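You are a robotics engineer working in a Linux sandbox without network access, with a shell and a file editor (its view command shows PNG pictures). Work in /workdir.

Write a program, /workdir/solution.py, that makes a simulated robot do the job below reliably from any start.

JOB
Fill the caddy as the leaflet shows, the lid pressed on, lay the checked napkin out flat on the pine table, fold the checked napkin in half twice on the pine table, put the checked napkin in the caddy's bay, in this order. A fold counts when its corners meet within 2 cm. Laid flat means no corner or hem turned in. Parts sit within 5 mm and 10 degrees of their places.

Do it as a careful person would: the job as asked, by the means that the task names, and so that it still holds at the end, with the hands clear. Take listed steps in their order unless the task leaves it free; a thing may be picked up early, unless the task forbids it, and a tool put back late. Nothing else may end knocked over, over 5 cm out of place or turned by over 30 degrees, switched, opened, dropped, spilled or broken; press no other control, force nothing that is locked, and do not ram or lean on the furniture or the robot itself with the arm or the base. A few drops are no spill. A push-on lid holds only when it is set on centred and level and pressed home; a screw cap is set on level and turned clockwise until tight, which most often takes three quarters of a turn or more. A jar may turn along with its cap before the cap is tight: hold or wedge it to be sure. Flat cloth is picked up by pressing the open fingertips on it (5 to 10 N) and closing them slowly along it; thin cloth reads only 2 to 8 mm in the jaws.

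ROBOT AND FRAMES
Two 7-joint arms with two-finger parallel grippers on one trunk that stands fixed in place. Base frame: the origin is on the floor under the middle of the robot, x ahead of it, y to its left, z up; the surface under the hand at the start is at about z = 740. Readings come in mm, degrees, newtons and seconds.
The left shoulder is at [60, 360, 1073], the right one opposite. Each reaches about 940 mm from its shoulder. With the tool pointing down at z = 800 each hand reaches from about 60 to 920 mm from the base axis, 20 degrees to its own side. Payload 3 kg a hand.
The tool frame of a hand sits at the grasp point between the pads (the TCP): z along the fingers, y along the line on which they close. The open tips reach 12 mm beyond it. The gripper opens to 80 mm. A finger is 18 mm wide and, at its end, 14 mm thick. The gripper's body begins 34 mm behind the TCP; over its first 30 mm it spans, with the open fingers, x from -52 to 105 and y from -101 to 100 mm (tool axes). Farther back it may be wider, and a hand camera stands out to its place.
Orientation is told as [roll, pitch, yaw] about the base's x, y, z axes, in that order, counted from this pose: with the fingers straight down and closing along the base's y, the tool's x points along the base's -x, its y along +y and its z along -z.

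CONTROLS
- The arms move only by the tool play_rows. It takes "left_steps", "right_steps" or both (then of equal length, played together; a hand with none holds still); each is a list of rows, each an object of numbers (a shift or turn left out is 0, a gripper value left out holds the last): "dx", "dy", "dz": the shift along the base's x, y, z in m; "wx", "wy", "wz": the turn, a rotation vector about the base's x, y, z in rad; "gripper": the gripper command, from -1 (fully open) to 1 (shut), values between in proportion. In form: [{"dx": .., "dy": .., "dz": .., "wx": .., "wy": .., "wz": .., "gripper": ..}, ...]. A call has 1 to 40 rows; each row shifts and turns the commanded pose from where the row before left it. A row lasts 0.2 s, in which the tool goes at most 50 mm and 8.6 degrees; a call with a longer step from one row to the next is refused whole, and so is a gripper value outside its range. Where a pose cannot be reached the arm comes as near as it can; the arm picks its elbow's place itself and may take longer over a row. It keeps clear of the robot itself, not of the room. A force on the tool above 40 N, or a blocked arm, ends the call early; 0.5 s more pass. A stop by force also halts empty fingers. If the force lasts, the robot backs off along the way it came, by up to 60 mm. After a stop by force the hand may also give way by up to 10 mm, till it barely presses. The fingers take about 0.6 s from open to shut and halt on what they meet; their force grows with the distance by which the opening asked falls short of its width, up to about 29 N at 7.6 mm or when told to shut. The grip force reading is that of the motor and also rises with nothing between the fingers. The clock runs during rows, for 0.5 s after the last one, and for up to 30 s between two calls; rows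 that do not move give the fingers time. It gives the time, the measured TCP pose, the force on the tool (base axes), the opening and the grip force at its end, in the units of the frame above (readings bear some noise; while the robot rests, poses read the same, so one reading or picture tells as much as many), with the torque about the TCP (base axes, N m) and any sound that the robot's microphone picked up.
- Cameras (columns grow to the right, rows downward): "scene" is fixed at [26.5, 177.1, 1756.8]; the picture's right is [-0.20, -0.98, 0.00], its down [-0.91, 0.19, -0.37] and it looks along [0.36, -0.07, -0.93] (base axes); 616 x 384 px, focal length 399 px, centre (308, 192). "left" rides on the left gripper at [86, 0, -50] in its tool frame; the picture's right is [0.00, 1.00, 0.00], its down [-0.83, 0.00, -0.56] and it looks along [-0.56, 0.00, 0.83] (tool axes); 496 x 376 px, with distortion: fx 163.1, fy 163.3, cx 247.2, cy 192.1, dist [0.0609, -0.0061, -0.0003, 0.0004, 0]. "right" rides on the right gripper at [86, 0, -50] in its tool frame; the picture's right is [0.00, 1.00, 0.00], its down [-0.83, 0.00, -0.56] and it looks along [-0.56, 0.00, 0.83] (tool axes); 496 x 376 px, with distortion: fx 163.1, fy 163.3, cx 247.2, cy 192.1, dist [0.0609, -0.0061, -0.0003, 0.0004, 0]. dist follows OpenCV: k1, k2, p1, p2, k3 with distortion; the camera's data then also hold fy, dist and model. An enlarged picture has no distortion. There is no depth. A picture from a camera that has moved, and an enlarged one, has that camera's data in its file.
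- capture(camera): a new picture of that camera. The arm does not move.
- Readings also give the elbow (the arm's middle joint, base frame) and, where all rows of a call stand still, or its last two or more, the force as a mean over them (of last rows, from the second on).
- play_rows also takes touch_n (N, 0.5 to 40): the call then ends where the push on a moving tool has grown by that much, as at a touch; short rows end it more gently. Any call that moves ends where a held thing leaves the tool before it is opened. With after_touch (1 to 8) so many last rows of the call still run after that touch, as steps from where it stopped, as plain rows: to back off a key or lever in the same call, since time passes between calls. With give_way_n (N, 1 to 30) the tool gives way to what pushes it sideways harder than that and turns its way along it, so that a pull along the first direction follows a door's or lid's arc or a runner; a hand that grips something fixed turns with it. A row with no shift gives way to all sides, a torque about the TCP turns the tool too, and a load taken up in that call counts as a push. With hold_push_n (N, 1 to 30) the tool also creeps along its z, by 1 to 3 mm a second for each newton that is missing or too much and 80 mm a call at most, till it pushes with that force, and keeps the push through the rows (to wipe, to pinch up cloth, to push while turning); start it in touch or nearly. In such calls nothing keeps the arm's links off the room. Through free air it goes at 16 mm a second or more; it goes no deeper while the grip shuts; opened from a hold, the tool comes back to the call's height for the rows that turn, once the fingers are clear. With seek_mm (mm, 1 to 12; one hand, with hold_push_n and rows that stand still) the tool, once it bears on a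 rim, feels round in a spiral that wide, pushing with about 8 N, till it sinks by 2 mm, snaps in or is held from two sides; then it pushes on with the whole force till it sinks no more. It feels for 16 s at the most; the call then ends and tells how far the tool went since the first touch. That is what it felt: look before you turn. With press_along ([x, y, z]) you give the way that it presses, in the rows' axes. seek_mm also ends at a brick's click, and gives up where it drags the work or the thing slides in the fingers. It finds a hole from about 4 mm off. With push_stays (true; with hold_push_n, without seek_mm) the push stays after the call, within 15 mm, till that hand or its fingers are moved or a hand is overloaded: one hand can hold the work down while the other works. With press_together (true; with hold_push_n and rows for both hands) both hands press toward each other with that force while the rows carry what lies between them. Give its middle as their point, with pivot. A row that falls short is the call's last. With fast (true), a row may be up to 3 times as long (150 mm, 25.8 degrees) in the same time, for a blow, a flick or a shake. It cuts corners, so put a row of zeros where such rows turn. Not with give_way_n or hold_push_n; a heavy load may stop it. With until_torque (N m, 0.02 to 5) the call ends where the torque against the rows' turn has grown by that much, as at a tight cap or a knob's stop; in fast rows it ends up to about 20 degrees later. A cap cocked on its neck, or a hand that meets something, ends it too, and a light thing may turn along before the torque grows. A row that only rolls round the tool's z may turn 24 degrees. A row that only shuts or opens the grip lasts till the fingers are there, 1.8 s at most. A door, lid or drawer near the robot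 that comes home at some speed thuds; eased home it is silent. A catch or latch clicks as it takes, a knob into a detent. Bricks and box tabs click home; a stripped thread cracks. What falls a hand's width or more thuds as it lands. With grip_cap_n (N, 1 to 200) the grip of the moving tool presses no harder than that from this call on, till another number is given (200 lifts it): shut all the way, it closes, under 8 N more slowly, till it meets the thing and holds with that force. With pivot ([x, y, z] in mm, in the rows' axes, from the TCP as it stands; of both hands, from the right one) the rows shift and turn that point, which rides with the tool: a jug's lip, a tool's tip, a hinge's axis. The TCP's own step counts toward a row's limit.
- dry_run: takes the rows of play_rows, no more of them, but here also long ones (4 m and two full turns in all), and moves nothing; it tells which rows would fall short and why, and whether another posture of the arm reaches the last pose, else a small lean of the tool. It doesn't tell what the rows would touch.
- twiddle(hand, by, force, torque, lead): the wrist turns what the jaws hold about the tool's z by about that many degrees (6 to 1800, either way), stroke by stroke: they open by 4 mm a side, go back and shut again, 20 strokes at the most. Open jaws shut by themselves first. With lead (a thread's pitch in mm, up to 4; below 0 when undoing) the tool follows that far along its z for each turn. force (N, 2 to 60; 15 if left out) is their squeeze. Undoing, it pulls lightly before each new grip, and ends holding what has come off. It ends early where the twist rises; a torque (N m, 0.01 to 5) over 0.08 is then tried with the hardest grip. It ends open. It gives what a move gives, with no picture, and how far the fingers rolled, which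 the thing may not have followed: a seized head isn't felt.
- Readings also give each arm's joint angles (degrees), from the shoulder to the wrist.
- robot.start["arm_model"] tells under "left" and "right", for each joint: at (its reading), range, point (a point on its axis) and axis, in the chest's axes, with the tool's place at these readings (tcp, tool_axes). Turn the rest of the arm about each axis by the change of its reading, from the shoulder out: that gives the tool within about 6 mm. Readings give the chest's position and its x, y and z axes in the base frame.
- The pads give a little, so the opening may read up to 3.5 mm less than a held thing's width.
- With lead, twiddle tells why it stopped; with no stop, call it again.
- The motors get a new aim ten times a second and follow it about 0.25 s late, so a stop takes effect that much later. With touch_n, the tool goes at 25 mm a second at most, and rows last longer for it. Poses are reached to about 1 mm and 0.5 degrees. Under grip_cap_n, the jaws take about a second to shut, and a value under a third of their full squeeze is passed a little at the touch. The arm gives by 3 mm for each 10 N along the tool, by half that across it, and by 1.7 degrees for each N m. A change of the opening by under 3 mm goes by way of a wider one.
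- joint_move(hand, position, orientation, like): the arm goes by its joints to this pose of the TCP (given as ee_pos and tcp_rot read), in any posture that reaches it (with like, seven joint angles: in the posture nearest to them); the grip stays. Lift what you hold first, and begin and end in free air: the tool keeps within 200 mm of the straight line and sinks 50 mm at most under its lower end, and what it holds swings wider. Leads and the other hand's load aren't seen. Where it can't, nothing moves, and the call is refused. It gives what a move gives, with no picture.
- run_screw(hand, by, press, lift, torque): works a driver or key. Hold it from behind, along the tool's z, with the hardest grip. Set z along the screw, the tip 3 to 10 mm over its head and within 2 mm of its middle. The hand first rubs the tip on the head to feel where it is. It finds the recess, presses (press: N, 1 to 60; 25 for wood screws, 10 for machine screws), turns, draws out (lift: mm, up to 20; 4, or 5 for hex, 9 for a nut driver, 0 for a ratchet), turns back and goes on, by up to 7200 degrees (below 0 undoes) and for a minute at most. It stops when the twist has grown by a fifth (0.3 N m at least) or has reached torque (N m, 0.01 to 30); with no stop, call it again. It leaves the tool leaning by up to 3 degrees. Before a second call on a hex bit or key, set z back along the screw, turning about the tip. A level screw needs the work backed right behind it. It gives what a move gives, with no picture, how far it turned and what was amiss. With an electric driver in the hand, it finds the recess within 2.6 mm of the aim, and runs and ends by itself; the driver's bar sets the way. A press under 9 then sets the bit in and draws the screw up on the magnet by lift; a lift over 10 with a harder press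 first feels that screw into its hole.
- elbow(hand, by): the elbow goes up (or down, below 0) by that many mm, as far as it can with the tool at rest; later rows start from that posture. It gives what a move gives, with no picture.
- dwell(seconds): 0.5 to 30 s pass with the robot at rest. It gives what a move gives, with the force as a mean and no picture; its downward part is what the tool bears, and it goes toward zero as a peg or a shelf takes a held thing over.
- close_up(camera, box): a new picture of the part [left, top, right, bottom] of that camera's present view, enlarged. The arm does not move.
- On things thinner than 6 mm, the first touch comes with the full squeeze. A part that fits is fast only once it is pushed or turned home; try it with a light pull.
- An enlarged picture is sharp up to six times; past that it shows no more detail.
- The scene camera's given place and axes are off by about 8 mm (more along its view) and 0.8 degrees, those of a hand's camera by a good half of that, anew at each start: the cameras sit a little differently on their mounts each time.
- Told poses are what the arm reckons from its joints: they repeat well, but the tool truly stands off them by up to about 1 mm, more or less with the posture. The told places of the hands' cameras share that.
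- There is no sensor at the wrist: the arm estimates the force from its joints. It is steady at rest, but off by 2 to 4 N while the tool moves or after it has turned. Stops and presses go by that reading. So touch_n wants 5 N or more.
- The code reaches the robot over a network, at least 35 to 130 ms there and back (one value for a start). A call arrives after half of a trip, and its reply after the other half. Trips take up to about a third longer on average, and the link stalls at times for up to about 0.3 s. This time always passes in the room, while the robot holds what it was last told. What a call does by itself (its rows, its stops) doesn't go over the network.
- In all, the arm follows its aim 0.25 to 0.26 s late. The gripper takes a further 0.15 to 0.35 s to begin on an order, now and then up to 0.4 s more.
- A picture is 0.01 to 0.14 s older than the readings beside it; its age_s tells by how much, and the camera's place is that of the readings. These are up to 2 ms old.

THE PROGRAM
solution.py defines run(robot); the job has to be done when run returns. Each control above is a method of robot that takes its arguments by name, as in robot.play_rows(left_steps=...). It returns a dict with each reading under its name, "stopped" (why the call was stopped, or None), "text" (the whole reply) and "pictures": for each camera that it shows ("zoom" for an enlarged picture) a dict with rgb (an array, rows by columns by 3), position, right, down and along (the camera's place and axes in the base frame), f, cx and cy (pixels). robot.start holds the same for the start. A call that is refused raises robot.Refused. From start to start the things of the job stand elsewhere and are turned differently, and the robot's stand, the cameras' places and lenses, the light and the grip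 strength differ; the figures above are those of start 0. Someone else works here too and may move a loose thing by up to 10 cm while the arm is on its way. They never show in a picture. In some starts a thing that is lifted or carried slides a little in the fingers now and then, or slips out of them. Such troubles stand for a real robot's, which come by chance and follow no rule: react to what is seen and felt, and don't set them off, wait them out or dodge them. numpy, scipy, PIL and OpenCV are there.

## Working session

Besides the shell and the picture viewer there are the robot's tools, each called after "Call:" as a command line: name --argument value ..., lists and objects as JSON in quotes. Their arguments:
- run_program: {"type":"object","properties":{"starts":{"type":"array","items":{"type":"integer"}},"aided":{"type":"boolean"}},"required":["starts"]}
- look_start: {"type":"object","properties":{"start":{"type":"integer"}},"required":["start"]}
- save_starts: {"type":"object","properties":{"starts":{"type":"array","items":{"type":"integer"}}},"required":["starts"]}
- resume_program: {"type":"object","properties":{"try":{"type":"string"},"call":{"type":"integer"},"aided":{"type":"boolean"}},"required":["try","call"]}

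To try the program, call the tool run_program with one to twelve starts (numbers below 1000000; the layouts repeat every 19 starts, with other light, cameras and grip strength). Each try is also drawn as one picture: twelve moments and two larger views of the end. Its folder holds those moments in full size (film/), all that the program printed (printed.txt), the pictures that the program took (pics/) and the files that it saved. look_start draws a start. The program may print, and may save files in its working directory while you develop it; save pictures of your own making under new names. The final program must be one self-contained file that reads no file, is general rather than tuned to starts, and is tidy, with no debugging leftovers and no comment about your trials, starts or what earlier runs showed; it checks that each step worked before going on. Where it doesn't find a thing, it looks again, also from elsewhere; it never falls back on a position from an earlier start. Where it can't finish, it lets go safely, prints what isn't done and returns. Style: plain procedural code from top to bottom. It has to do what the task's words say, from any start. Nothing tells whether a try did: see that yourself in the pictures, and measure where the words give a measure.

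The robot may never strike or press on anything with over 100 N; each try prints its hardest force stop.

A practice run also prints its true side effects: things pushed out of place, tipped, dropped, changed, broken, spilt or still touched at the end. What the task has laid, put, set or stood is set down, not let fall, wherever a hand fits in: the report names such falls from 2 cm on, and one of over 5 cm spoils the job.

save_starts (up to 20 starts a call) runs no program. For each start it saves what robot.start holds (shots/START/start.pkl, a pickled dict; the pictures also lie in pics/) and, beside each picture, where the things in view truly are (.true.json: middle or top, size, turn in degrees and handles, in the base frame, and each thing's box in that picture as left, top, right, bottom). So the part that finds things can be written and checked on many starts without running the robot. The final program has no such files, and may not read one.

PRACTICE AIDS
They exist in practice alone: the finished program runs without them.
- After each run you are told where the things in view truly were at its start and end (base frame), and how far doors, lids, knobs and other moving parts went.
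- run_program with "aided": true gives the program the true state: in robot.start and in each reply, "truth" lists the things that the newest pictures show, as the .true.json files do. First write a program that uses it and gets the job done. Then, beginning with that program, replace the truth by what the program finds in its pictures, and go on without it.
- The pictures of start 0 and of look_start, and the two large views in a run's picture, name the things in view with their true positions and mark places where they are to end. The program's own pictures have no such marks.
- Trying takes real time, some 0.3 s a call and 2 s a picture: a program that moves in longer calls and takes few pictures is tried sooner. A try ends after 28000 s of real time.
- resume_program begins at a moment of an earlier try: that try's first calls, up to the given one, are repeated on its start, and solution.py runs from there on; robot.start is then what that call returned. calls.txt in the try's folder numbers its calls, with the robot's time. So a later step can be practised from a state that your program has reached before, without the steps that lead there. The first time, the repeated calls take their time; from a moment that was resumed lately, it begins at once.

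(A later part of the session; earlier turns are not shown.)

```bash
cd /workdir && cat f/80_napkin.py
```

```text
# ---------------------------------------------------------------- handling cloth

PRESS_HEIGHT = TABLE + 10
LAYER = 3.0


def look_at_napkin(middle):
    """The map of the whole napkin, from above this place or else from places round it."""
    make_room_for('left')
    searches = [middle + way for way in ((0, 250), (150, 0), (0, -250))]
    partial = None
    for _ in range(5):
        travel('left', *viewpoint('left', at_height(middle + [30, 0], TABLE), 0, 375, 10), 80)
        cloth = napkin_map(wide_view('left'), middle, 300)
        if cloth and cloth['free'].all():
            radius = np.linalg.norm(cloth['outline'] - cloth['middle'], axis=1).max()
            view = close_view('left', at_height(cloth['middle'], TABLE), 0.9 * radius + 20)
            closer = napkin_map(view, cloth['middle'], int(radius) + 60)
            keep('look', views=[view], middle=cloth['middle']); cloth_log('look')  #D
            return closer if closer and closer['free'].all() else cloth
        log('not whole', cloth and cloth['middle'])  #D
        partial = cloth or partial
        if cloth is None and not searches:
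            break
        middle = cloth['middle'] if cloth else searches.pop(0)
    if partial is None:
        raise GiveUp('the napkin was not found')
    return partial


def corner_closely(hand, corner):
    """The corner as the hand's camera sees it now in an enlarged picture; as before if it sees no cloth."""
    view = close_view(hand, at_height(corner['tip'] + 15 * toward(corner['inward']), TABLE), 55)
    cloth = napkin_map(view, corner['tip'], 90)
    keep('corner', views=[view], middle=corner['tip'])  #D
    if cloth is None:
        return corner
    fits = [fit_corner(cloth, corner['tip'], corner['inward'])]
    fits += [fit for fit in outline_corners(cloth) if np.linalg.norm(fit['tip'] - corner['tip']) < 20]
    return max(fits, key=lambda fit: fit['score'])


def lies_still(hand, cloth, point, radius, slack):
    """Whether the hand's camera sees the napkin's outline round this point where it was."""
    now = napkin_map(wide_view(hand), point, radius + 40)
    edge = [] if now is None else now['outline'][now['free'] & (np.linalg.norm(now['outline'] - point, axis=1) < radius)]
    log('   still', hand, len(edge) and np.percentile(off_outline(cloth, edge), [50, 70, 90]))  #D
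    return len(edge) > 30 and np.percentile(off_outline(cloth, edge), 70) < slack


def hover(grips, gap=80):
    """Bring the hands over their points; grips maps hands to (point, orientation)."""
    return all(travel(hand, at_height(point, TABLE + 80), turned, gap, clear=TABLE + 130) for hand, (point, turned) in grips.items())


def press_on(grips, gap):
    """Set the fingertips down on the cloth."""
    height = PRESS_HEIGHT
    arrived = go([{hand: (at_height(point, TABLE + 45), turned, gap) for hand, (point, turned) in grips.items()},
                  {hand: (at_height(point, max(height, TABLE + 22)),) for hand, (point, _) in grips.items()}], step=20)
    for _ in range(2 * arrived):
        if go([{hand: (at_height(point, height),) for hand, (point, _) in grips.items()}], step=3):
            break
    return arrived and all(position(hand)[2] < height + 14 for hand in grips)


def pinch(grips, gap, creep=None):
    """Press the open fingertips on the cloth, shut them slowly and lift a little; tells whether all hold cloth.

    A hand that is given a direction to creep in goes that way as it shuts, so that its leading finger stays put."""
    if not press_on(grips, gap):
        return False
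    for width in np.linspace(gap, 0, int(gap // 7) + 1)[1:]:
        shifts = {hand: at_height((creep or {}).get(hand, np.zeros(2)) * (gap - width) / 2, 0) for hand in grips}
        for _ in range(3):
            if state['reading']['stopped']:
                shifts = {hand: shifts[hand] - np.clip(position(hand)[2] - PRESS_HEIGHT - 1, 0, 3) * UP for hand in grips}
            if not call('play_rows', **{hand + '_steps': [row(shifts[hand]), row(gap=width)] for hand in grips})['stopped']:
                break
            shifts = dict.fromkeys(grips, np.zeros(3))
        gap = width
    go([{hand: (at_height(position(hand), PRESS_HEIGHT + 20),) for hand in grips}], step=10)
    log('pinch', [opening(hand) for hand in grips])  #D
    return holds_cloth(grips)


def layers_held(hand):
    return round((opening(hand) + 1.2) / LAYER)


def holds_cloth(hands):
    return all(0.9 < opening(hand) < 16 for hand in hands)


def release(hands, gap=24):
    set_gap(hands, gap)
    go([{hand: (position(hand) + 20 * UP,) for hand in hands},
        {hand: (at_height(position(hand), max(position(hand)[2] + 20, TABLE + 110)),) for hand in hands}], step=20)


def drag(start, end):
    """Press the shut fingertips of the left hand on the cloth and draw it along."""
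    nearest = min(np.linalg.norm(point - SHOULDER['left']) for point in np.linspace(start, end, 5))
    turned = tool(bearing('left', start), np.clip((320 - nearest) / 4, 0, 20))
    tips = 12 * turned[:2, 2]
    if hover({'left': (start - tips, turned)}, 0) and press_on({'left': (start - tips, turned)}, 0):
        for _ in range(4):
            if move('left', at_height(end - tips, PRESS_HEIGHT), step=12) or position('left')[2] > PRESS_HEIGHT + 8:
                break
    move('left', at_height(position('left'), TABLE + 80), step=30)


def take_corners(cloth, pair):
    """Pinch a corner across its tip with each hand, each after a last look; tells whether both are held."""
    grips = {}
    for hand, corner in pair.items():
        if not hover({hand: (corner['tip'], tool(corner['inward']))}) or not lies_still(hand, cloth, corner['tip'], 40, 20):
            return False
        seen = corner_closely(hand, corner) if corner['score'] > 0.6 else corner
        log('hover', hand, seen['tip'] - corner['tip'], seen['score'])  #D
        seen = seen if seen['score'] > 0.6 else corner
        grips[hand] = (seen['tip'] + V['deep'] * toward(seen['inward']), tool(seen['inward']))
    return pinch(grips, 42)


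def take_edges(cloth, edges, bite, radius):
    """Pinch the cloth's edge with the outer finger on the table; edges maps hands to (point, inward direction, yaw)."""
    gap = bite + 12
    grips = {hand: (point + (bite - gap / 2) * inward, turn(at_height(toward(heading(inward) + 90), 0), -V['toe']) @ tool(yaw))
             for hand, (point, inward, yaw) in edges.items()}
    return (hover(grips) and all(lies_still(hand, cloth, edges[hand][0], radius, 12) for hand in edges)
            and pinch(grips, gap, {hand: edges[hand][1] * V['creep'] for hand in edges}))


# ---------------------------------------------------------------- laying the napkin out

def work_corner(width=NAPKIN):
    """Where the near right corner of a cloth this wide is to lie: on the table, in reach and clear of the caddy."""
    y = max(state['caddy'][1] + 215, state['first caddy'][1] + 215, *(seat(name)[1] + 140 for name in PARTS))
    inner_reach = np.sqrt(max(0, 303 ** 2 - (y + width - 10 - SHOULDER['left'][1]) ** 2))
    return np.array([max(state['near'] + 10, SHOULDER['left'][0] + inner_reach), y])


def walk_from(cloth, point):
    """The outline counterclockwise from this point on, and the way gone along it."""
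    points = np.roll(cloth['outline'], -np.argmin(np.linalg.norm(cloth['outline'] - point, axis=1)), 0)[::8]
    return points, np.cumsum(np.linalg.norm(np.diff(points, axis=0, prepend=points[:1]), axis=1))


def hem_pairs(cloth, corners):
    """Pairs of true corners that end one hem across the robot's front, as (merit, whether it is the far one, corners by hand)."""
    pairs = []
    for first in corners:
        points, walked = walk_from(cloth, first['tip'])
        for second in corners:
            hem = second['tip'] - first['tip']
            slants = wrap(first['inward'] - heading(hem) - 25), wrap(heading(-hem) - second['inward'] - 25)
            length = walked[np.argmin(np.linalg.norm(points - second['tip'], axis=1))]
            follows = (second['dyed'] == [first['dyed'][1], 1 - first['dyed'][0]]).all()
            far = hem[1] > 0
            if follows and abs(length - NAPKIN) < 45 and abs(hem[1]) > 0.6 * abs(hem[0]) + 60 and max(np.abs(slants)) < 60:
                if not far or np.linalg.norm(hem) > 0.9 * length:
                    pairs.append((first['score'] * second['score'] - abs(length - NAPKIN) / 200, far,
                                  dict(zip(HANDS, (second, first) if far else (first, second)))))
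    return pairs


def rough_pair(cloth, corners):
    """The near left end of the outline, a true corner if there is one, and the place a hem's length further along."""
    def stand_in(tip, slant):
        close = cloth['outline'][np.linalg.norm(cloth['outline'] - tip, axis=1) < 45]
        inward = unit(close.mean(0) - tip + 0.05 * (cloth['middle'] - tip))
        return {'tip': tip + 14 * (inward - toward(slant)) + 4 * inward, 'inward': slant, 'score': 0.0}

    tip = cloth['outline'][np.argmax(cloth['outline'] @ toward(135))]
    left = next((corner for corner in corners if np.linalg.norm(corner['tip'] - tip) < 40 and -110 < corner['inward'] < 10), stand_in(tip, -50))
    points, walked = walk_from(cloth, left['tip'])
    within = points[(walked > 220) & (walked < NAPKIN - 20)]
    tip = within[np.argmax(np.linalg.norm(within - left['tip'], axis=1))]
    return {'left': left, 'right': stand_in(tip, heading(left['tip'] - tip) - 30)}


def bring_in_reach(pair, work):
    """Drag one of the corners to where both hands can take them side by side; tells whether that was needed."""
    tips = {hand: pair[hand]['tip'] + 12 * toward(pair[hand]['inward']) for hand in HANDS}
    bodies = {hand: at_height(tips[hand], PRESS_HEIGHT + 4) + np.concatenate(hand_points(42)) @ tool(pair[hand]['inward']).T for hand in HANDS}
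    for hand, other in (('right', 'left'), ('left', 'right')):
        crowded = hand == 'left' and (np.linalg.norm(bodies[hand][:, None] - bodies[other], axis=-1).min() < 45 or tips[hand][1] - tips[other][1] < 130)
        if (crowded or not 297 < np.linalg.norm(tips[hand] - SHOULDER[hand]) < 788 or tips[hand][0] < state['near'] - 30
                or clearance(bodies[hand]) < 2):
            spots = floor_grid((state['near'], work[1] - 20), work + (340, 480), 10.0).reshape(-1, 2)
            distance, apart = np.linalg.norm(spots - SHOULDER[hand], axis=1), np.linalg.norm(spots - tips[other], axis=1)
            costs = (np.linalg.norm(spots - tips[hand], axis=1) + 9 * np.maximum(0, np.abs(distance - 545) - 220)
                     + (hand == 'left') * (5 * np.maximum(0, 280 - apart) + 5 * np.maximum(0, 220 - (spots - tips[other])[:, 1])))
            inside = 12 * toward(pair[hand]['inward'])
            log('drag', hand, tips[hand], spots[np.argmin(costs)])  #D
            drag(tips[hand] + inside, spots[np.argmin(costs)] + inside)
            return True
    return False


def take_far_hem(cloth, pair):
    along = unit(pair['left']['tip'] - pair['right']['tip'])
    inward = toward(heading(along) + 90)
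    return take_edges(cloth, {hand: (pair[hand]['tip'] - 12 * SIDE[hand] * along, inward, heading(along) - 90 - 90 * SIDE[hand])
                              for hand in HANDS}, 22, 50)


def spread(work, far):
    """Lift the napkin by the two held corners, draw their hem straight, and lay it down from far to near."""
    def both(x, z, half, tilt=0):
        return {hand: (np.array([work[0] + x, work[1] + NAPKIN / 2 + SIDE[hand] * half, z]),
                       turn((0, 1, 0), -tilt) @ tool(-SIDE[hand] * (90 if far else 45))) for hand in HANDS}

    half = min(135, np.linalg.norm(position('left') - position('right')) / 2)
    go([{hand: (position(hand) + 60 * UP,) for hand in HANDS}, both(230, 1095, half, 25)], step=30)
    if holds_cloth(HANDS):
        call('play_rows', **{hand + '_steps': [row([0, 3 * SIDE[hand], 0])] * int((160 - half) / 3) for hand in HANDS}, touch_n=6)
        half = (position('left')[1] - position('right')[1]) / 2 - 1.5
    log('half', half, holds_cloth(HANDS))  #D
    landing = both(26, TABLE + 24, half, -15) if far else both(10, TABLE + 16, half)
    go([both(335, 1075, half, 30), both(200, 905, half, 25), both(80, 790, half), landing], step=25)
    if not far and V['unpinch']:  #D
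        go([both(10, PRESS_HEIGHT + 1, half)], step=3)  #D
        for width in (10, 20, 30): call('play_rows', **{hand + '_steps': [row(gap=width)] for hand in HANDS})  #D
        return release(HANDS, 40)  #D
    release(HANDS, 20 if far else 24)


def hang_out(point, work):
    """Pinch the top layer here, lift it till the napkin hangs free, and trail it out over the table."""
    turned = tool(bearing('left', point))
    if hover({'left': (point, turned)}) and pinch({'left': (point, turned)}, 42):
        go([{'left': (at_height(point, TABLE + 200),)}, {'left': (at_height(work + (230, 110), TABLE + 440), tool(-40))},
            {'left': (at_height(work + (260, 50), TABLE + 400),)}, {'left': (at_height(work + (130, 260), TABLE + 110),)},
            {'left': (at_height(work + (40, 390), TABLE + 18),)}], step=30)
    release(['left'])


def lies_flat(cloth, corners):
    square = four_sides(cloth)
    log('QUAD flat', square.round(), side_lengths(square).round(), off_outline(cloth, square).round(), unevenness(cloth, square), cloth['share'])  #D
    return (cloth['share'] > 0.94 and np.abs(side_lengths(square) - NAPKIN).max() < 16 and unevenness(cloth, square) < 10
            and all(any(np.linalg.norm(corner['tip'] - point) < 15 for corner in corners) for point in square))


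def lay_flat(middle):
    """Spread the napkin until it is seen to lie flat at the work place; gives its map."""
    work, rough_spreads = work_corner(), 0
    for _ in range(V['rounds']):
        cloth = look_at_napkin(middle)
        middle = cloth['middle']
        corners = [corner_closely('left', corner) for corner in outline_corners(cloth)[:5] if corner['score'] > 0.35]
        log('corners', *['%d,%d>%d:%d/%d%d' % (*c['tip'], c['inward'], 100 * c['score'], *c['dyed']) for c in corners])  #D
        corners = sorted((corner for corner in corners if corner['score'] > 0.5), key=lambda corner: -corner['score'])
        if lies_flat(cloth, corners) and np.linalg.norm(four_sides(cloth)[:2] - work - [[0, 0], [0, NAPKIN]], axis=1).max() < 35:
            return cloth
        pairs = hem_pairs(cloth, corners)
        _, far, pair = max(pairs, key=lambda pair: pair[0] + 0.2 * pair[1], default=(0, False, rough_pair(cloth, corners)))
        log('pair', len(pairs), far, pair['left']['tip'], pair['right']['tip'])  #D
        if rough_spreads and not pairs:
            hang_out(corners[0]['tip'] + 35 * toward(corners[0]['inward']) if corners else pair['left']['tip'] + 14 * toward(pair['left']['inward']), work)
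            middle, rough_spreads = work + (150, 220), 0
        elif not bring_in_reach(pair, work):
            if take_far_hem(cloth, pair) if far else take_corners(cloth, pair):
                spread(work, far)
                middle, rough_spreads = work + NAPKIN / 2, rough_spreads + (not pairs)
            else:
                release(HANDS)
    raise GiveUp('the napkin does not lie flat')


# ---------------------------------------------------------------- folding and stowing

def arch(start, end, landing):
    """Points on a low arch from one hem over to the other."""
    span = np.linalg.norm(end - start)
    return [at_height(start + along * (end - start), landing + height * span)
            for along, height in ((0.12, 0.14), (0.4, 0.34), (0.62, 0.3), (0.88, 0.11), (1.0, 0.0))]


def fold(cloth, layers):
    """Carry the near corners, so many layers thick, over onto the far ones; tells whether they were carried."""
    square, edges, paths = four_sides(cloth), {}, {}
    bite = 22 if layers == 1 else V['bite2']
    for hand, near, far, beside in (('left', 1, 2, 0), ('right', 0, 3, 1)):
        along = unit(square[far] - square[near])
        inset = (11 if layers == 1 else 15) * unit(square[beside] - square[near])
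        edges[hand] = (square[near] + inset, along, heading(along) - 90 * SIDE[hand])
        paths[hand] = arch(square[near] + inset + bite * along, square[far] + inset - (bite + 4) * along, TABLE + 23 + LAYER * layers)
    done = take_edges(cloth, edges, bite, 50)
    legs = [{hand: (paths[hand][k], turn((0, 1, 0), -tilt) @ tool(edges[hand][2])) for hand in HANDS}
            for k, tilt in enumerate((0, 10, 22, 22, 22))]
    if done and layers > 1: go(legs[:2], step=20); legs = legs[2:]; [call('close_up', camera=h, box=[60, 60, 436, 345]) for h in HANDS]; cloth_log('held'); log(opening('left'), opening('right'))  #D
    done = done and go(legs, step=20)
    release(HANDS, 20)
    return done


def slide(cloth, start, end, offsets):
    """Press the open fingertips on the folded napkin and slide it from one frame (x, y, turn) to another.

    The offsets are the hands' places on the frame's first axis."""
    def grips(frame):
        return {hand: (from_frame((offset, 0), frame), tool(frame[2] - 90 - 90 * SIDE[hand])) for hand, offset in offsets.items()}

    done = hover(grips(start)) and all(lies_still(hand, cloth, point, 110, 12) for hand, (point, _) in grips(start).items()) and press_on(grips(start), 80)
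    for share in np.linspace(0, 1, 9)[1:]:
        frame = start + (end - start) * [share, share ** 2, share]
        leg = {hand: (at_height(point, PRESS_HEIGHT), turned) for hand, (point, turned) in grips(frame).items()}
        done = done and any(go([leg], step=8, spin=4) for _ in range(4))
    release(offsets, 80)
    return done


def turn_strip(cloth):
    """Turn the once folded napkin a quarter turn, so that its two ends are the near and the far one."""
    strip = four_sides(cloth)
    start = np.append(strip.mean(0), heading(strip[1] + strip[2] - strip[0] - strip[3]))
    return slide(cloth, start, np.append(work_corner(NAPKIN / 2) + (NAPKIN / 2, NAPKIN / 4), 0), {'left': 120, 'right': -130})


def turn_packet(cloth):
    """Turn the twice folded napkin a quarter turn, so that its back faces the bay."""
    square = four_sides(cloth)
    start = np.append(square.mean(0), heading(square[1] + square[2] - square[0] - square[3]))
    return slide(cloth, start, np.array([from_frame(BAY, state['caddy'])[0], work_corner()[1] + 95, 180]), {'left': 0})


def stow(cloth):
    """Take the folded napkin by its back and draw it over the wall into the bay."""
    square = four_sides(cloth)
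    start = (square[0] + square[3]) / 2
    along = unit((square[1] + square[2]) / 2 - start)
    bay, way = from_frame(BAY, state['caddy']), toward(90 + wrap(state['caddy'][2], 90))
    level = tool(heading(way) - 90)
    leaning = turn(at_height(toward(heading(way) - 90), 0), -12) @ level
    done = take_edges(cloth, {'left': (start, along, heading(along) - 90)}, 32, 100) and go(
        [{'left': (at_height(start - 10 * along, TABLE + 50),)}, {'left': (at_height(bay + 150 * way, TABLE + 62), level)},
         {'left': (at_height(bay + 60 * way, TABLE + 62), leaning)}, {'left': (at_height(bay - 25 * way, TABLE + 45),)},
         {'left': (at_height(bay - 56 * way, TABLE + 29),)}], step=15)
    release(['left'], 24)
    return done
```

```bash
cd /workdir && cat f/05_debug.py f/30_cam.py f/70_cloth_vis.py f/85_begin.py f/90_main.py; echo ------; cat rs.py x5.py x6.py ids.py mk.sh cl.sh
```

```text
import time  #D
def log(*a):  #D
    with open('log.txt', 'a') as f: print('%6.1f' % state['reading']['t'], *[str(np.round(np.array(x, float), 2).tolist()).replace(' ', '') if isinstance(x, (np.ndarray, float, np.floating)) else x for x in a], file=f)  #D
def note(control, reply):  #D
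    state['n'] = state.get('n', 0) + 1  #D
    if 'truth' in reply: state.setdefault('truth', {}).update({t['name']: t for t in reply['truth']})  #D
    if control == 'dry_run':  #D
        if any('fall short' in k for k in reply): log('   dry', reply['text'][:200].replace('\n', ' '))  #D
    elif 'left_ee_pos' in reply and control != 'close_up':  #D
        extra = {k: v for k, v in reply.items() if not k.startswith(('left_', 'right_', 'chest')) and 'joints allow' not in k and k not in ('t', 'text', 'pictures', 'truth', 'stopped')}  #D
        s = ' '.join('%s%s%s F%s g%s' % (h[0].upper(), reply[h + '_ee_pos'], reply[h + '_tcp_rot'], reply[h + '_contact_force'], '%s j%d,%d,%d' % (reply[h + '_finger_gap'], *reply[h + '_joint angles'][:3])) for h in ('left', 'right') if np.abs(np.subtract(state.get('was' + h, 0), reply[h + '_ee_pos'] + [reply[h + '_finger_gap']])).max() > 0.9)  #D
        for h in ('left', 'right'): state['was' + h] = reply[h + '_ee_pos'] + [reply[h + '_finger_gap']]  #D
        log('   #%d' % state['n'], s.replace(', ', ','), (reply['stopped'] or '').split(';')[0].replace('stopped in ', '').replace('the force on the tool', 'force')[:90], extra or '', *[l for l in reply['text'].split('\n') if l.startswith('heard')])  #D
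def keep(tag, **data):  #D
    import pickle; state['kept'] = state.get('kept', 0) + 1  #D
    def slim(x): return {k: slim(v) for k, v in x.items() if k != 'colour'} if isinstance(x, dict) else [slim(v) for v in x] if isinstance(x, list) else x  #D
    pickle.dump(slim(dict(data, state={k: v for k, v in state.items() if k not in ('robot', 'reading')})), open('k%02d_%s.pkl' % (state['kept'], tag), 'wb'))  #D
def cloth_log(tag):  #D
    n = state.get('truth', {}).get('checked napkin', {})  #D
    log('TRUE', tag, str(np.array(n.get('own_corners', [])).astype(int).tolist()).replace(', ', ','), n.get('lies_open'), n.get('top_z'))  #D
# ---------------------------------------------------------------- pictures

def as_view(picture, hand):
    """A picture as logarithms of its colours, with the camera's told place."""
    colour = np.log(cv2.GaussianBlur(picture['rgb'].astype(np.float32), (0, 0), 0.7) + 8)
    return {'hand': hand, 'colour': colour, 'focus': picture['f'], 'centre': np.array([picture['cx'], picture['cy']]),
            'told': (np.array(picture['position'], float),
                     np.array([picture['right'], picture['down'], picture['along']], float)),
            'rgb': picture['rgb'],  #D
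            }


def camera_pose(view, mount=None):
    """The camera's place and axes, corrected by how it sits on its mount (a shift and a turn)."""
    mount = state['mount'][view['hand']] if mount is None else mount
    place, axes = view['told']
    return place + mount[:3] @ axes, Rotation.from_rotvec(mount[3:], degrees=True).as_matrix() @ axes


def project(view, points):
    place, axes = camera_pose(view)
    local = (np.asarray(points, float) - place) @ axes.T
    return view['centre'] + view['focus'] * local[..., :2] / np.maximum(local[..., 2:], 1.0)


def rays(view, pixels, mount=None):
    place, axes = camera_pose(view, mount)
    return place, at_height((pixels - view['centre']) / view['focus'], 1.0) @ axes


def on_plane(view, pixels, z, mount=None):
    place, way = rays(view, pixels, mount)
    return place + way * ((z - place[2]) / way[..., 2])[..., None]


def sample(view, pixels, image=None):
    """The picture's values at these pixels, and which of the pixels lie inside it."""
    image = view['colour'] if image is None else image
    grid = (pixels - 0.5).astype(np.float32).reshape(pixels.shape[0], -1, 2)
    values = cv2.remap(image, grid, None, cv2.INTER_LINEAR, borderMode=cv2.BORDER_REPLICATE)
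    inside = (pixels > 1).all(-1) & (pixels[..., 0] < image.shape[1] - 1) & (pixels[..., 1] < image.shape[0] - 1)
    return values.reshape(pixels.shape[:-1] + image.shape[2:]), inside


def floor_grid(low, high, cell):
    """Points of a map whose rows run along x and whose columns run along y."""
    return np.stack(np.meshgrid(np.arange(low[0], high[0], cell), np.arange(low[1], high[1], cell), indexing='ij'), -1)


def tints(colour):
    """How much redder than green, and how much greener than blue."""
    return colour[..., 0] - colour[..., 1], colour[..., 1] - colour[..., 2]


def ramp(value, low, high):
    """0 at low, 1 at high, and in proportion between them."""
    return np.clip((value - low) / (high - low), 0, 1)


def likeness(colour, hand):
    """How grey, red, yellow and butter-pale a colour is, each from 0 to 1, judged against the table's wood."""
    glare = ramp(colour[..., :2].min(-1), 5.49, 5.54) * ramp(colour[..., 1] - state['wood'][hand][1], 0.08, 0.16)
    colour = colour - state['wood'][hand]
    red, yellow = tints(colour)
    like = {'grey': ramp(yellow, -0.12, -0.2) * ramp(red, 0.1, 0.0), 'red': ramp(red, 0.25, 0.5),
            'yellow': ramp(yellow - 1.3 * red, 0.1, 0.2) * ramp(yellow, -0.3, -0.2)}
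    washed_out = ramp(red, -0.05, -0.12) * ramp(colour[..., 1], -0.15, 0.05)
    return like | {'pale': np.maximum(like['yellow'], washed_out) * ramp(yellow, 0.5, 0.3), 'glare': glare}


def find_edges(view, points, normals, reach, weights=(1.0, 0.0, 0.0)):
    """Pixels of the clearest colour step within reach of each point, along its normal, and the steps' heights."""
    offsets = np.arange(-reach - 1.5, reach + 1.6, 0.25)
    pixels = project(view, points[:, None] + normals[:, None] * offsets[:, None])
    colour, inside = sample(view, pixels)
    channels = np.stack([np.exp(colour).mean(-1) / np.exp(colour).mean((1, 2))[:, None], *tints(colour)], -1)
    step = np.linalg.norm((channels[:, 8:] - channels[:, :-8]) * weights, axis=-1)
    best = np.argmax(step * (1 - 0.5 * (offsets[4:-4] / (reach + 1)) ** 2), 1)
    index = np.arange(len(points))
    sound = inside.all(1) & (best > 0) & (best < step.shape[1] - 1)
    return pixels[index, best + 4], step[index, best] * sound


def wide_view(hand):
    """All that the hand's camera sees clear of the fingers."""
    return as_view(call('close_up', camera=hand, box=[80, 0, 416, 240])['pictures']['zoom'], hand)


def close_view(hand, point, radius):
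    """An enlarged picture of a ball round the point."""
    focus, centre = state['lens'][hand]
    turned = orientation(hand)
    right, down, along = (turned @ np.array([[0, 1, 0], [-0.83, 0, -0.56], [-0.56, 0, 0.83]]).T).T
    way = point - position(hand) - turned @ CAMERA_ON_TOOL
    depth = max(way @ along, 30.0)
    size = np.array([248.0, 188.0])
    half = size * np.clip(1.15 * focus * radius * np.linalg.norm(way) / depth ** 2 / 188, 0.17, 0.72)
    middle = np.clip(centre + focus * np.array([way @ right, way @ down]) / depth,
                     half, 2 * size - half)
    box = [int(value) for value in (*(middle - half), *(middle + half))]
    return as_view(call('close_up', camera=hand, box=box)['pictures']['zoom'], hand)


def viewpoint(hand, point, yaw, distance, slant):
    """A pose, in reach if there is one, from which the camera sees the point slanting so far from straight down."""
    poses = []
    for swing in (0, 15, -15, 30, -30):
        eye = point + distance * (np.cos(np.radians(slant)) * UP - np.sin(np.radians(slant)) * at_height(toward(yaw + swing), 0))
        for pitch in np.array([0, 10, -10, 20]) + 25 - slant:
            turned = tool(yaw + swing, pitch)
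            place = eye - turned @ CAMERA_ON_TOOL
            poses.append((reach_strain(hand, place, turned) + 0.01 * len(poses), place, turned))
    return min(poses, key=lambda pose: pose[0])[1:]


# ---------------------------------------------------------------- finding the napkin

NAPKIN = 320.0
CHECK = NAPKIN / 14
CLOTH_TOP = TABLE + 1.5


def disc(radius):
    return cv2.getStructuringElement(cv2.MORPH_ELLIPSE, (2 * radius + 1, 2 * radius + 1))


def napkin_map(view, middle, half, in_bay=False):
    """The napkin as seen from above, in cells of 1 mm, or None: its mask, its outline and how red it is."""
    low = np.round(middle[:2]) - half
    grid = floor_grid(low, low + 2 * half, 1.0)
    pixels = project(view, at_height(grid, CLOTH_TOP + 7 * in_bay))
    colour, seen = sample(view, pixels)
    for z in (TABLE + 30,) if in_bay else (TABLE, TABLE + 30, TABLE + 70):
        local = to_frame(on_plane(view, pixels, z), state['caddy'])
        if in_bay:
            seen &= np.abs(local - BAY).max(-1) < 125
        else:
            seen &= (np.abs(local) - CADDY_HALF).max(-1) > 2 if z < TABLE + 50 else np.abs(local - WELLS['chili'][:2]).max(-1) > 22
    red, yellow = tints(colour)
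    checks = cv2.morphologyEx((seen & (red - yellow > 0.45)).astype(np.uint8), cv2.MORPH_OPEN, disc(1))
    around = seen & (cv2.dilate(checks, disc(22)) == 0) & (cv2.dilate(checks, disc(50)) > 0)
    within = (cv2.morphologyEx(checks, cv2.MORPH_CLOSE, disc(10)) > 0) & (cv2.dilate(checks, disc(2)) == 0)
    if within.sum() < 300 or around.sum() < 300:
        return None
    pale = yellow < (np.median(yellow[around]) + np.median(yellow[within])) / 2
    mask = seen & (pale | (red - yellow > 0.3)) & (cv2.dilate(checks, disc(24)) > 0)
    mask = cv2.morphologyEx(cv2.morphologyEx(mask.astype(np.uint8), cv2.MORPH_CLOSE, disc(1)), cv2.MORPH_OPEN, disc(2))
    outline = max(cv2.findContours(mask, cv2.RETR_EXTERNAL, cv2.CHAIN_APPROX_NONE)[0], key=cv2.contourArea)
    mask = cv2.drawContours(np.zeros_like(mask), [outline], -1, 1, -1)
    free = cv2.erode(seen.astype(np.uint8), disc(3), borderValue=0)[outline[:, 0, 1], outline[:, 0, 0]] > 0
    return {'low': low, 'mask': mask.astype(np.float32), 'outline': outline[:, 0, ::-1] + low, 'free': free, 'redness': red,
            'middle': grid[mask > 0].mean(0), 'share': cv2.contourArea(outline) / NAPKIN ** 2}


def map_values(cloth, layer, points):
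    cells = (points - cloth['low'])[..., ::-1].astype(np.float32)
    return cv2.remap(cloth[layer], cells.reshape(len(cells), -1, 2), None, cv2.INTER_LINEAR).reshape(points.shape[:-1])


def corner_scores(cloth, frames):
    """How much each frame (x, y, turn of the diagonal, skew, two stretches) looks like a true corner, from 0 to 1.

    A true corner has two straight hems, and checks that begin at them. Also tells whether they begin with a red
    stripe, going along the clockwise hem and along the other."""
    ways = [frames[:, 4 + k, None] * toward(frames[:, 2] + side * (45 + frames[:, 3])).T for k, side in enumerate((-1, 1))]

    def values(layer, spots):
        return map_values(cloth, layer, frames[:, None, :2] + spots[:, :1] * ways[0][:, None] + spots[:, 1:] * ways[1][:, None])

    squares = floor_grid((0, 0), (4, 4), 1).reshape(-1, 2)
    squares = np.repeat(squares[squares.sum(1) < 5], 4, 0)
    redness = values('redness', (squares + np.resize([[0.25, 0.25], [0.25, 0.75], [0.75, 0.25], [0.75, 0.75]], squares.shape)) * CHECK / 2)
    redness = (redness - redness.mean(1, keepdims=True)) / (redness.std(1, keepdims=True) + 0.02)
    stripes = np.array([[0, 0], [0, 1], [1, 0], [1, 1]])
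    dyed = ((squares + stripes[:, None]) % 2).sum(-1)
    pattern = np.array([0.0, 0.2, 1.0])[dyed]
    pattern = (pattern - pattern.mean(1, keepdims=True)) / pattern.std(1, keepdims=True)
    match = redness @ pattern.T / len(squares)
    along = np.arange(3.0, 40.0, 3.0)
    hem = lambda off: np.concatenate([np.c_[along, 0 * along + off], np.c_[0 * along + off, along]])
    edges = (values('mask', hem(2.5)) - values('mask', hem(-2.5))).reshape(len(frames), 2, -1).mean(2)
    return np.maximum(match.max(1), 0) * np.sqrt(np.maximum(edges, 0).prod(1)), stripes[match.argmax(1)]


def fit_corner(cloth, tip, inward):
    random = np.random.default_rng(1)
    mean, spread = np.array([*tip, inward, 0, 1, 1]), np.array([4, 4, 8, 4, 0.05, 0.05])
    for _ in range(9):
        frames = mean + spread * random.normal(size=(250, 6))
        scores, _ = corner_scores(cloth, frames)
        scores -= 0.0005 * frames[:, 3] ** 2 + 2 * ((frames[:, 4:] - 1) ** 2).sum(1)
        best = frames[np.argsort(-scores)[:20]]
        mean, spread = best.mean(0), 0.3 * spread + 0.8 * best.std(0)
    score, dyed = corner_scores(cloth, mean[None])
    return {'tip': mean[:2], 'inward': mean[2], 'score': score[0], 'dyed': dyed[0], 'frame': mean}


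def outline_corners(cloth):
    """The outline's sharp bends, each fitted as a corner, the truest first."""
    points, arm = cloth['outline'].astype(float), 22
    ahead, behind = np.roll(points, -arm, 0) - points, np.roll(points, arm, 0) - points
    ahead, behind = (way / np.maximum(np.linalg.norm(way, axis=1, keepdims=True), 1) for way in (ahead, behind))
    inward = ahead + behind
    sharp = (ahead * behind).sum(1) - 2 * (map_values(cloth, 'mask', (points + 6 * inward)[:, None])[:, 0] < 0.5)
    corners = []
    while sharp.max() > -0.72 and len(corners) < 12:
        best = np.argmax(sharp)
        corners.append(fit_corner(cloth, points[best] - 2 * unit(inward[best]), heading(inward[best])))
        sharp[np.linalg.norm(points - points[best], axis=1) < 22] = -2
    return sorted(corners, key=lambda corner: -corner['score'])


def four_sides(cloth):
    """Corners of the straight-sided figure that the outline follows: near right, near left, far left, far right."""
    points = cloth['outline'].astype(np.float32)
    centre, _, angle = cv2.minAreaRect(points)
    local = (points - centre) @ np.array([toward(wrap(angle, 90)), toward(wrap(angle, 90) + 90)]).T
    local /= np.abs(local).max(0)
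    lines = []
    for axis, sign in ((1, -1), (0, -1), (1, 1), (0, 1)):
        side = points[sign * local[:, axis] > 1.15 * np.abs(local[:, 1 - axis])]
        dx, dy, x, y = cv2.fitLine(side if len(side) > 1 else points, cv2.DIST_L1, 0, 0.01, 0.01).ravel()
        lines.append([-dy, dx, dx * y - dy * x])
    lines = np.array(lines, float)
    return np.array([np.linalg.lstsq(lines[[k, k - 3], :2], lines[[k, k - 3], 2], rcond=None)[0] for k in range(4)])


def side_lengths(corners):
    """Near, left, far and right."""
    return np.linalg.norm(corners - np.roll(corners, -1, 0), axis=1)


def off_outline(cloth, points):
    """How far each of these points is from the cloth's outline."""
    return np.linalg.norm(np.asarray(points)[:, None] - cloth['outline'], axis=-1).min(1)


def unevenness(cloth, corners):
    """How far the outline strays from the straight sides between these corners."""
    return off_outline(cloth, np.linspace(corners, np.roll(corners, -1, 0), 30).reshape(-1, 2)).max()


def begin(robot):
    lenses = {hand: robot.start['pictures'][hand] for hand in HANDS}
    state.update(robot=robot, reading=robot.start, placed=[], loose={}, wood={}, mount={hand: np.zeros(6) for hand in HANDS},
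                 lens={hand: (lens['f'], np.array([lens['cx'], lens['cy']])) for hand, lens in lenses.items()})


def run(robot):
    state.update(robot=robot, reading=robot.start, placed=[], loose={}, wood={},
                 mount={hand: np.zeros(6) for hand in HANDS})
    try:
        calibrate('right')
        calibrate('left')
        fill_caddy()
        park('right'); log('FILLED')  #D
    except GiveUp as reason:
        print('Not done:', reason)
------
import pickle, os
V = {}
def restore_state(robot, path):
    state.update(pickle.load(open('/workdir/runs/' + path, 'rb'))['state']); state.update(robot=robot, reading=robot.start)
    for v in state.get('survey', []): v['colour'] = np.log(cv2.GaussianBlur(v['rgb'].astype(np.float32), (0, 0), 0.7) + 8)
def variant():
    for k in range(100):
        try: os.close(os.open('/workdir/cnt/%d' % k, os.O_CREAT | os.O_EXCL)); return k
        except FileExistsError: pass
def report(tag, middle):
    cloth = look_at_napkin(middle)
    q = four_sides(cloth); log('QUAD', tag, q.round(), side_lengths(q).round(), off_outline(cloth, q).round(), unevenness(cloth, q), cloth['share'])
    return cloth
def bay_look():
    bay = from_frame(BAY, state['caddy'])
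    travel('left', *viewpoint('left', at_height(bay, TABLE), bearing('left', bay), 300, 10), 80)
    view = close_view('left', at_height(bay, TABLE), 140); keep('bay', views=[view], middle=bay); cloth_log('bay')
def run(robot):
    try: experiment(robot)
    except Exception:
        import traceback; log('CRASH', traceback.format_exc()); print('CRASH', traceback.format_exc()[-200:])
V = {'rounds': 6}
def layout():
    T = state['truth']; n = T['checked napkin']['centre']
    return min(IDS, key=lambda k: abs(IDS[k][0] - n[0]) + abs(IDS[k][1] - n[1]))

def report(tag, middle):
    cloth = look_at_napkin(middle)
    q = four_sides(cloth); log('QUAD', tag, q.round(), side_lengths(q).round(), off_outline(cloth, q).round(), unevenness(cloth, q), cloth['share'])
    return cloth

def cloth_part():
    work = work_corner(); log('work', work, work_corner(160))
    cloth = lay_flat(work + 150); log('FLAT')
    for k in range(2):
        done = fold(cloth, 1); cloth = report('fold1', work + [240, 160])
        if done: break
    else: return
    for k in range(2):
        done = turn_round(cloth); cloth = report('turned', work + [160, 100])
        if done: break
    else: return
    for k in range(3):
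        done = fold(cloth, 2); cloth = report('fold2', work + [220, 90])
        if done: break
    else: return
    for k in range(2):
        if stow(cloth): break
        cloth = report('fold2', work + [220, 90])
    bay = from_frame(BAY, state['caddy'])
    travel('left', *viewpoint('left', at_height(bay, TABLE), bearing('left', bay), 300, 10), 80)
    view = close_view('left', at_height(bay, TABLE), 140); keep('bay', views=[view], middle=bay); cloth_log('bay')

def experiment(robot):
    begin(robot)
    state['truth'] = {t['name']: t for t in robot.start['truth']}
    L = layout()
    calibrate('right'); calibrate('left'); state['first caddy'] = state['caddy']; state['near'] = state['caddy'][0] - 240
    V.update(unpinch=L % 2, deep=[14, 14, 14, 20][L % 4], toe=[0, 2][L // 2 % 2], bite2=[26, 32][L // 4 % 2])
    log('FILLED', L, V)
    cloth_part()

def run(robot):
    try: experiment(robot)
    except Exception:
        import traceback; log('CRASH', traceback.format_exc()); print('CRASH')
def experiment(robot):
    global PRESS_HEIGHT
    restore_state(robot, '020_start58/k11_look.pkl')
    k = variant()
    V.update(zip(('toe', 'bite2', 'creep', 'depth'), [(1, 26, 1, 751), (1, 40, 1, 750), (2.5, 40, .5, 749.5), (1, 30, 0, 751), (2, 18, 1, 749.5), (0, 34, 1, 748)][k]))
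    log('FILLED', k, str(V)[1:-1]); work = work_corner()
    PRESS_HEIGHT = V['depth']
    cloth = report('fold1', work + [240, 160])
    log(turn_strip(cloth)); cloth = report('turned', work + [140, 100])
    log(fold(cloth, 2)); cloth = report('fold2', work + [200, 90])
    log(turn_packet(cloth)); cloth = report('packet', work + [200, 90])
    log(stow(cloth)); bay_look()
IDS = {0: [447.0, 365.0], 1: [534.0, 210.0], 2: [495.0, 226.0], 3: [430.0, 166.0], 4: [549.0, 302.0], 5: [552.0, 244.0], 6: [552.0, 226.0], 7: [533.0, 320.0], 8: [556.0, 272.0], 9: [467.0, 129.0], 10: [534.0, 144.0], 11: [519.0, 258.0], 12: [608.0, 323.0], 13: [402.0, 389.0], 14: [542.0, 312.0], 15: [488.0, 237.0], 16: [554.0, 180.0], 17: [482.0, 320.0], 18: [532.0, 202.0]}
#!/bin/bash
# mk.sh [main file] : dev build;  mk.sh final : without the #D lines
cd /workdir
if [ "$1" = final ]; then cat f/[1-9]*.py | grep -v '#D$' > solution.py
else cat f/10_base.py f/05_debug.py f/[2-8]*.py ${1:-f/90_main.py} > solution.py; fi
python3 -c "import solution" && wc -l solution.py; date
#!/bin/bash
# cl.sh run : cloth log without plain moves
sed -n '/FILLED/,$p' runs/$1/log.txt | grep -v "  dry" | awk -v all=${ALL:-0} '!/ #[0-9]+ /|| all==1 || /row [0-9]|reach/' | sed 's/ \+/ /g; s/\.0\b//g; s/{.stops so far[^}]*}//; s/\([0-9]\)\.[0-9]\+\([],]\)/\1\2/g' | cut -c1-${W:-190}
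```

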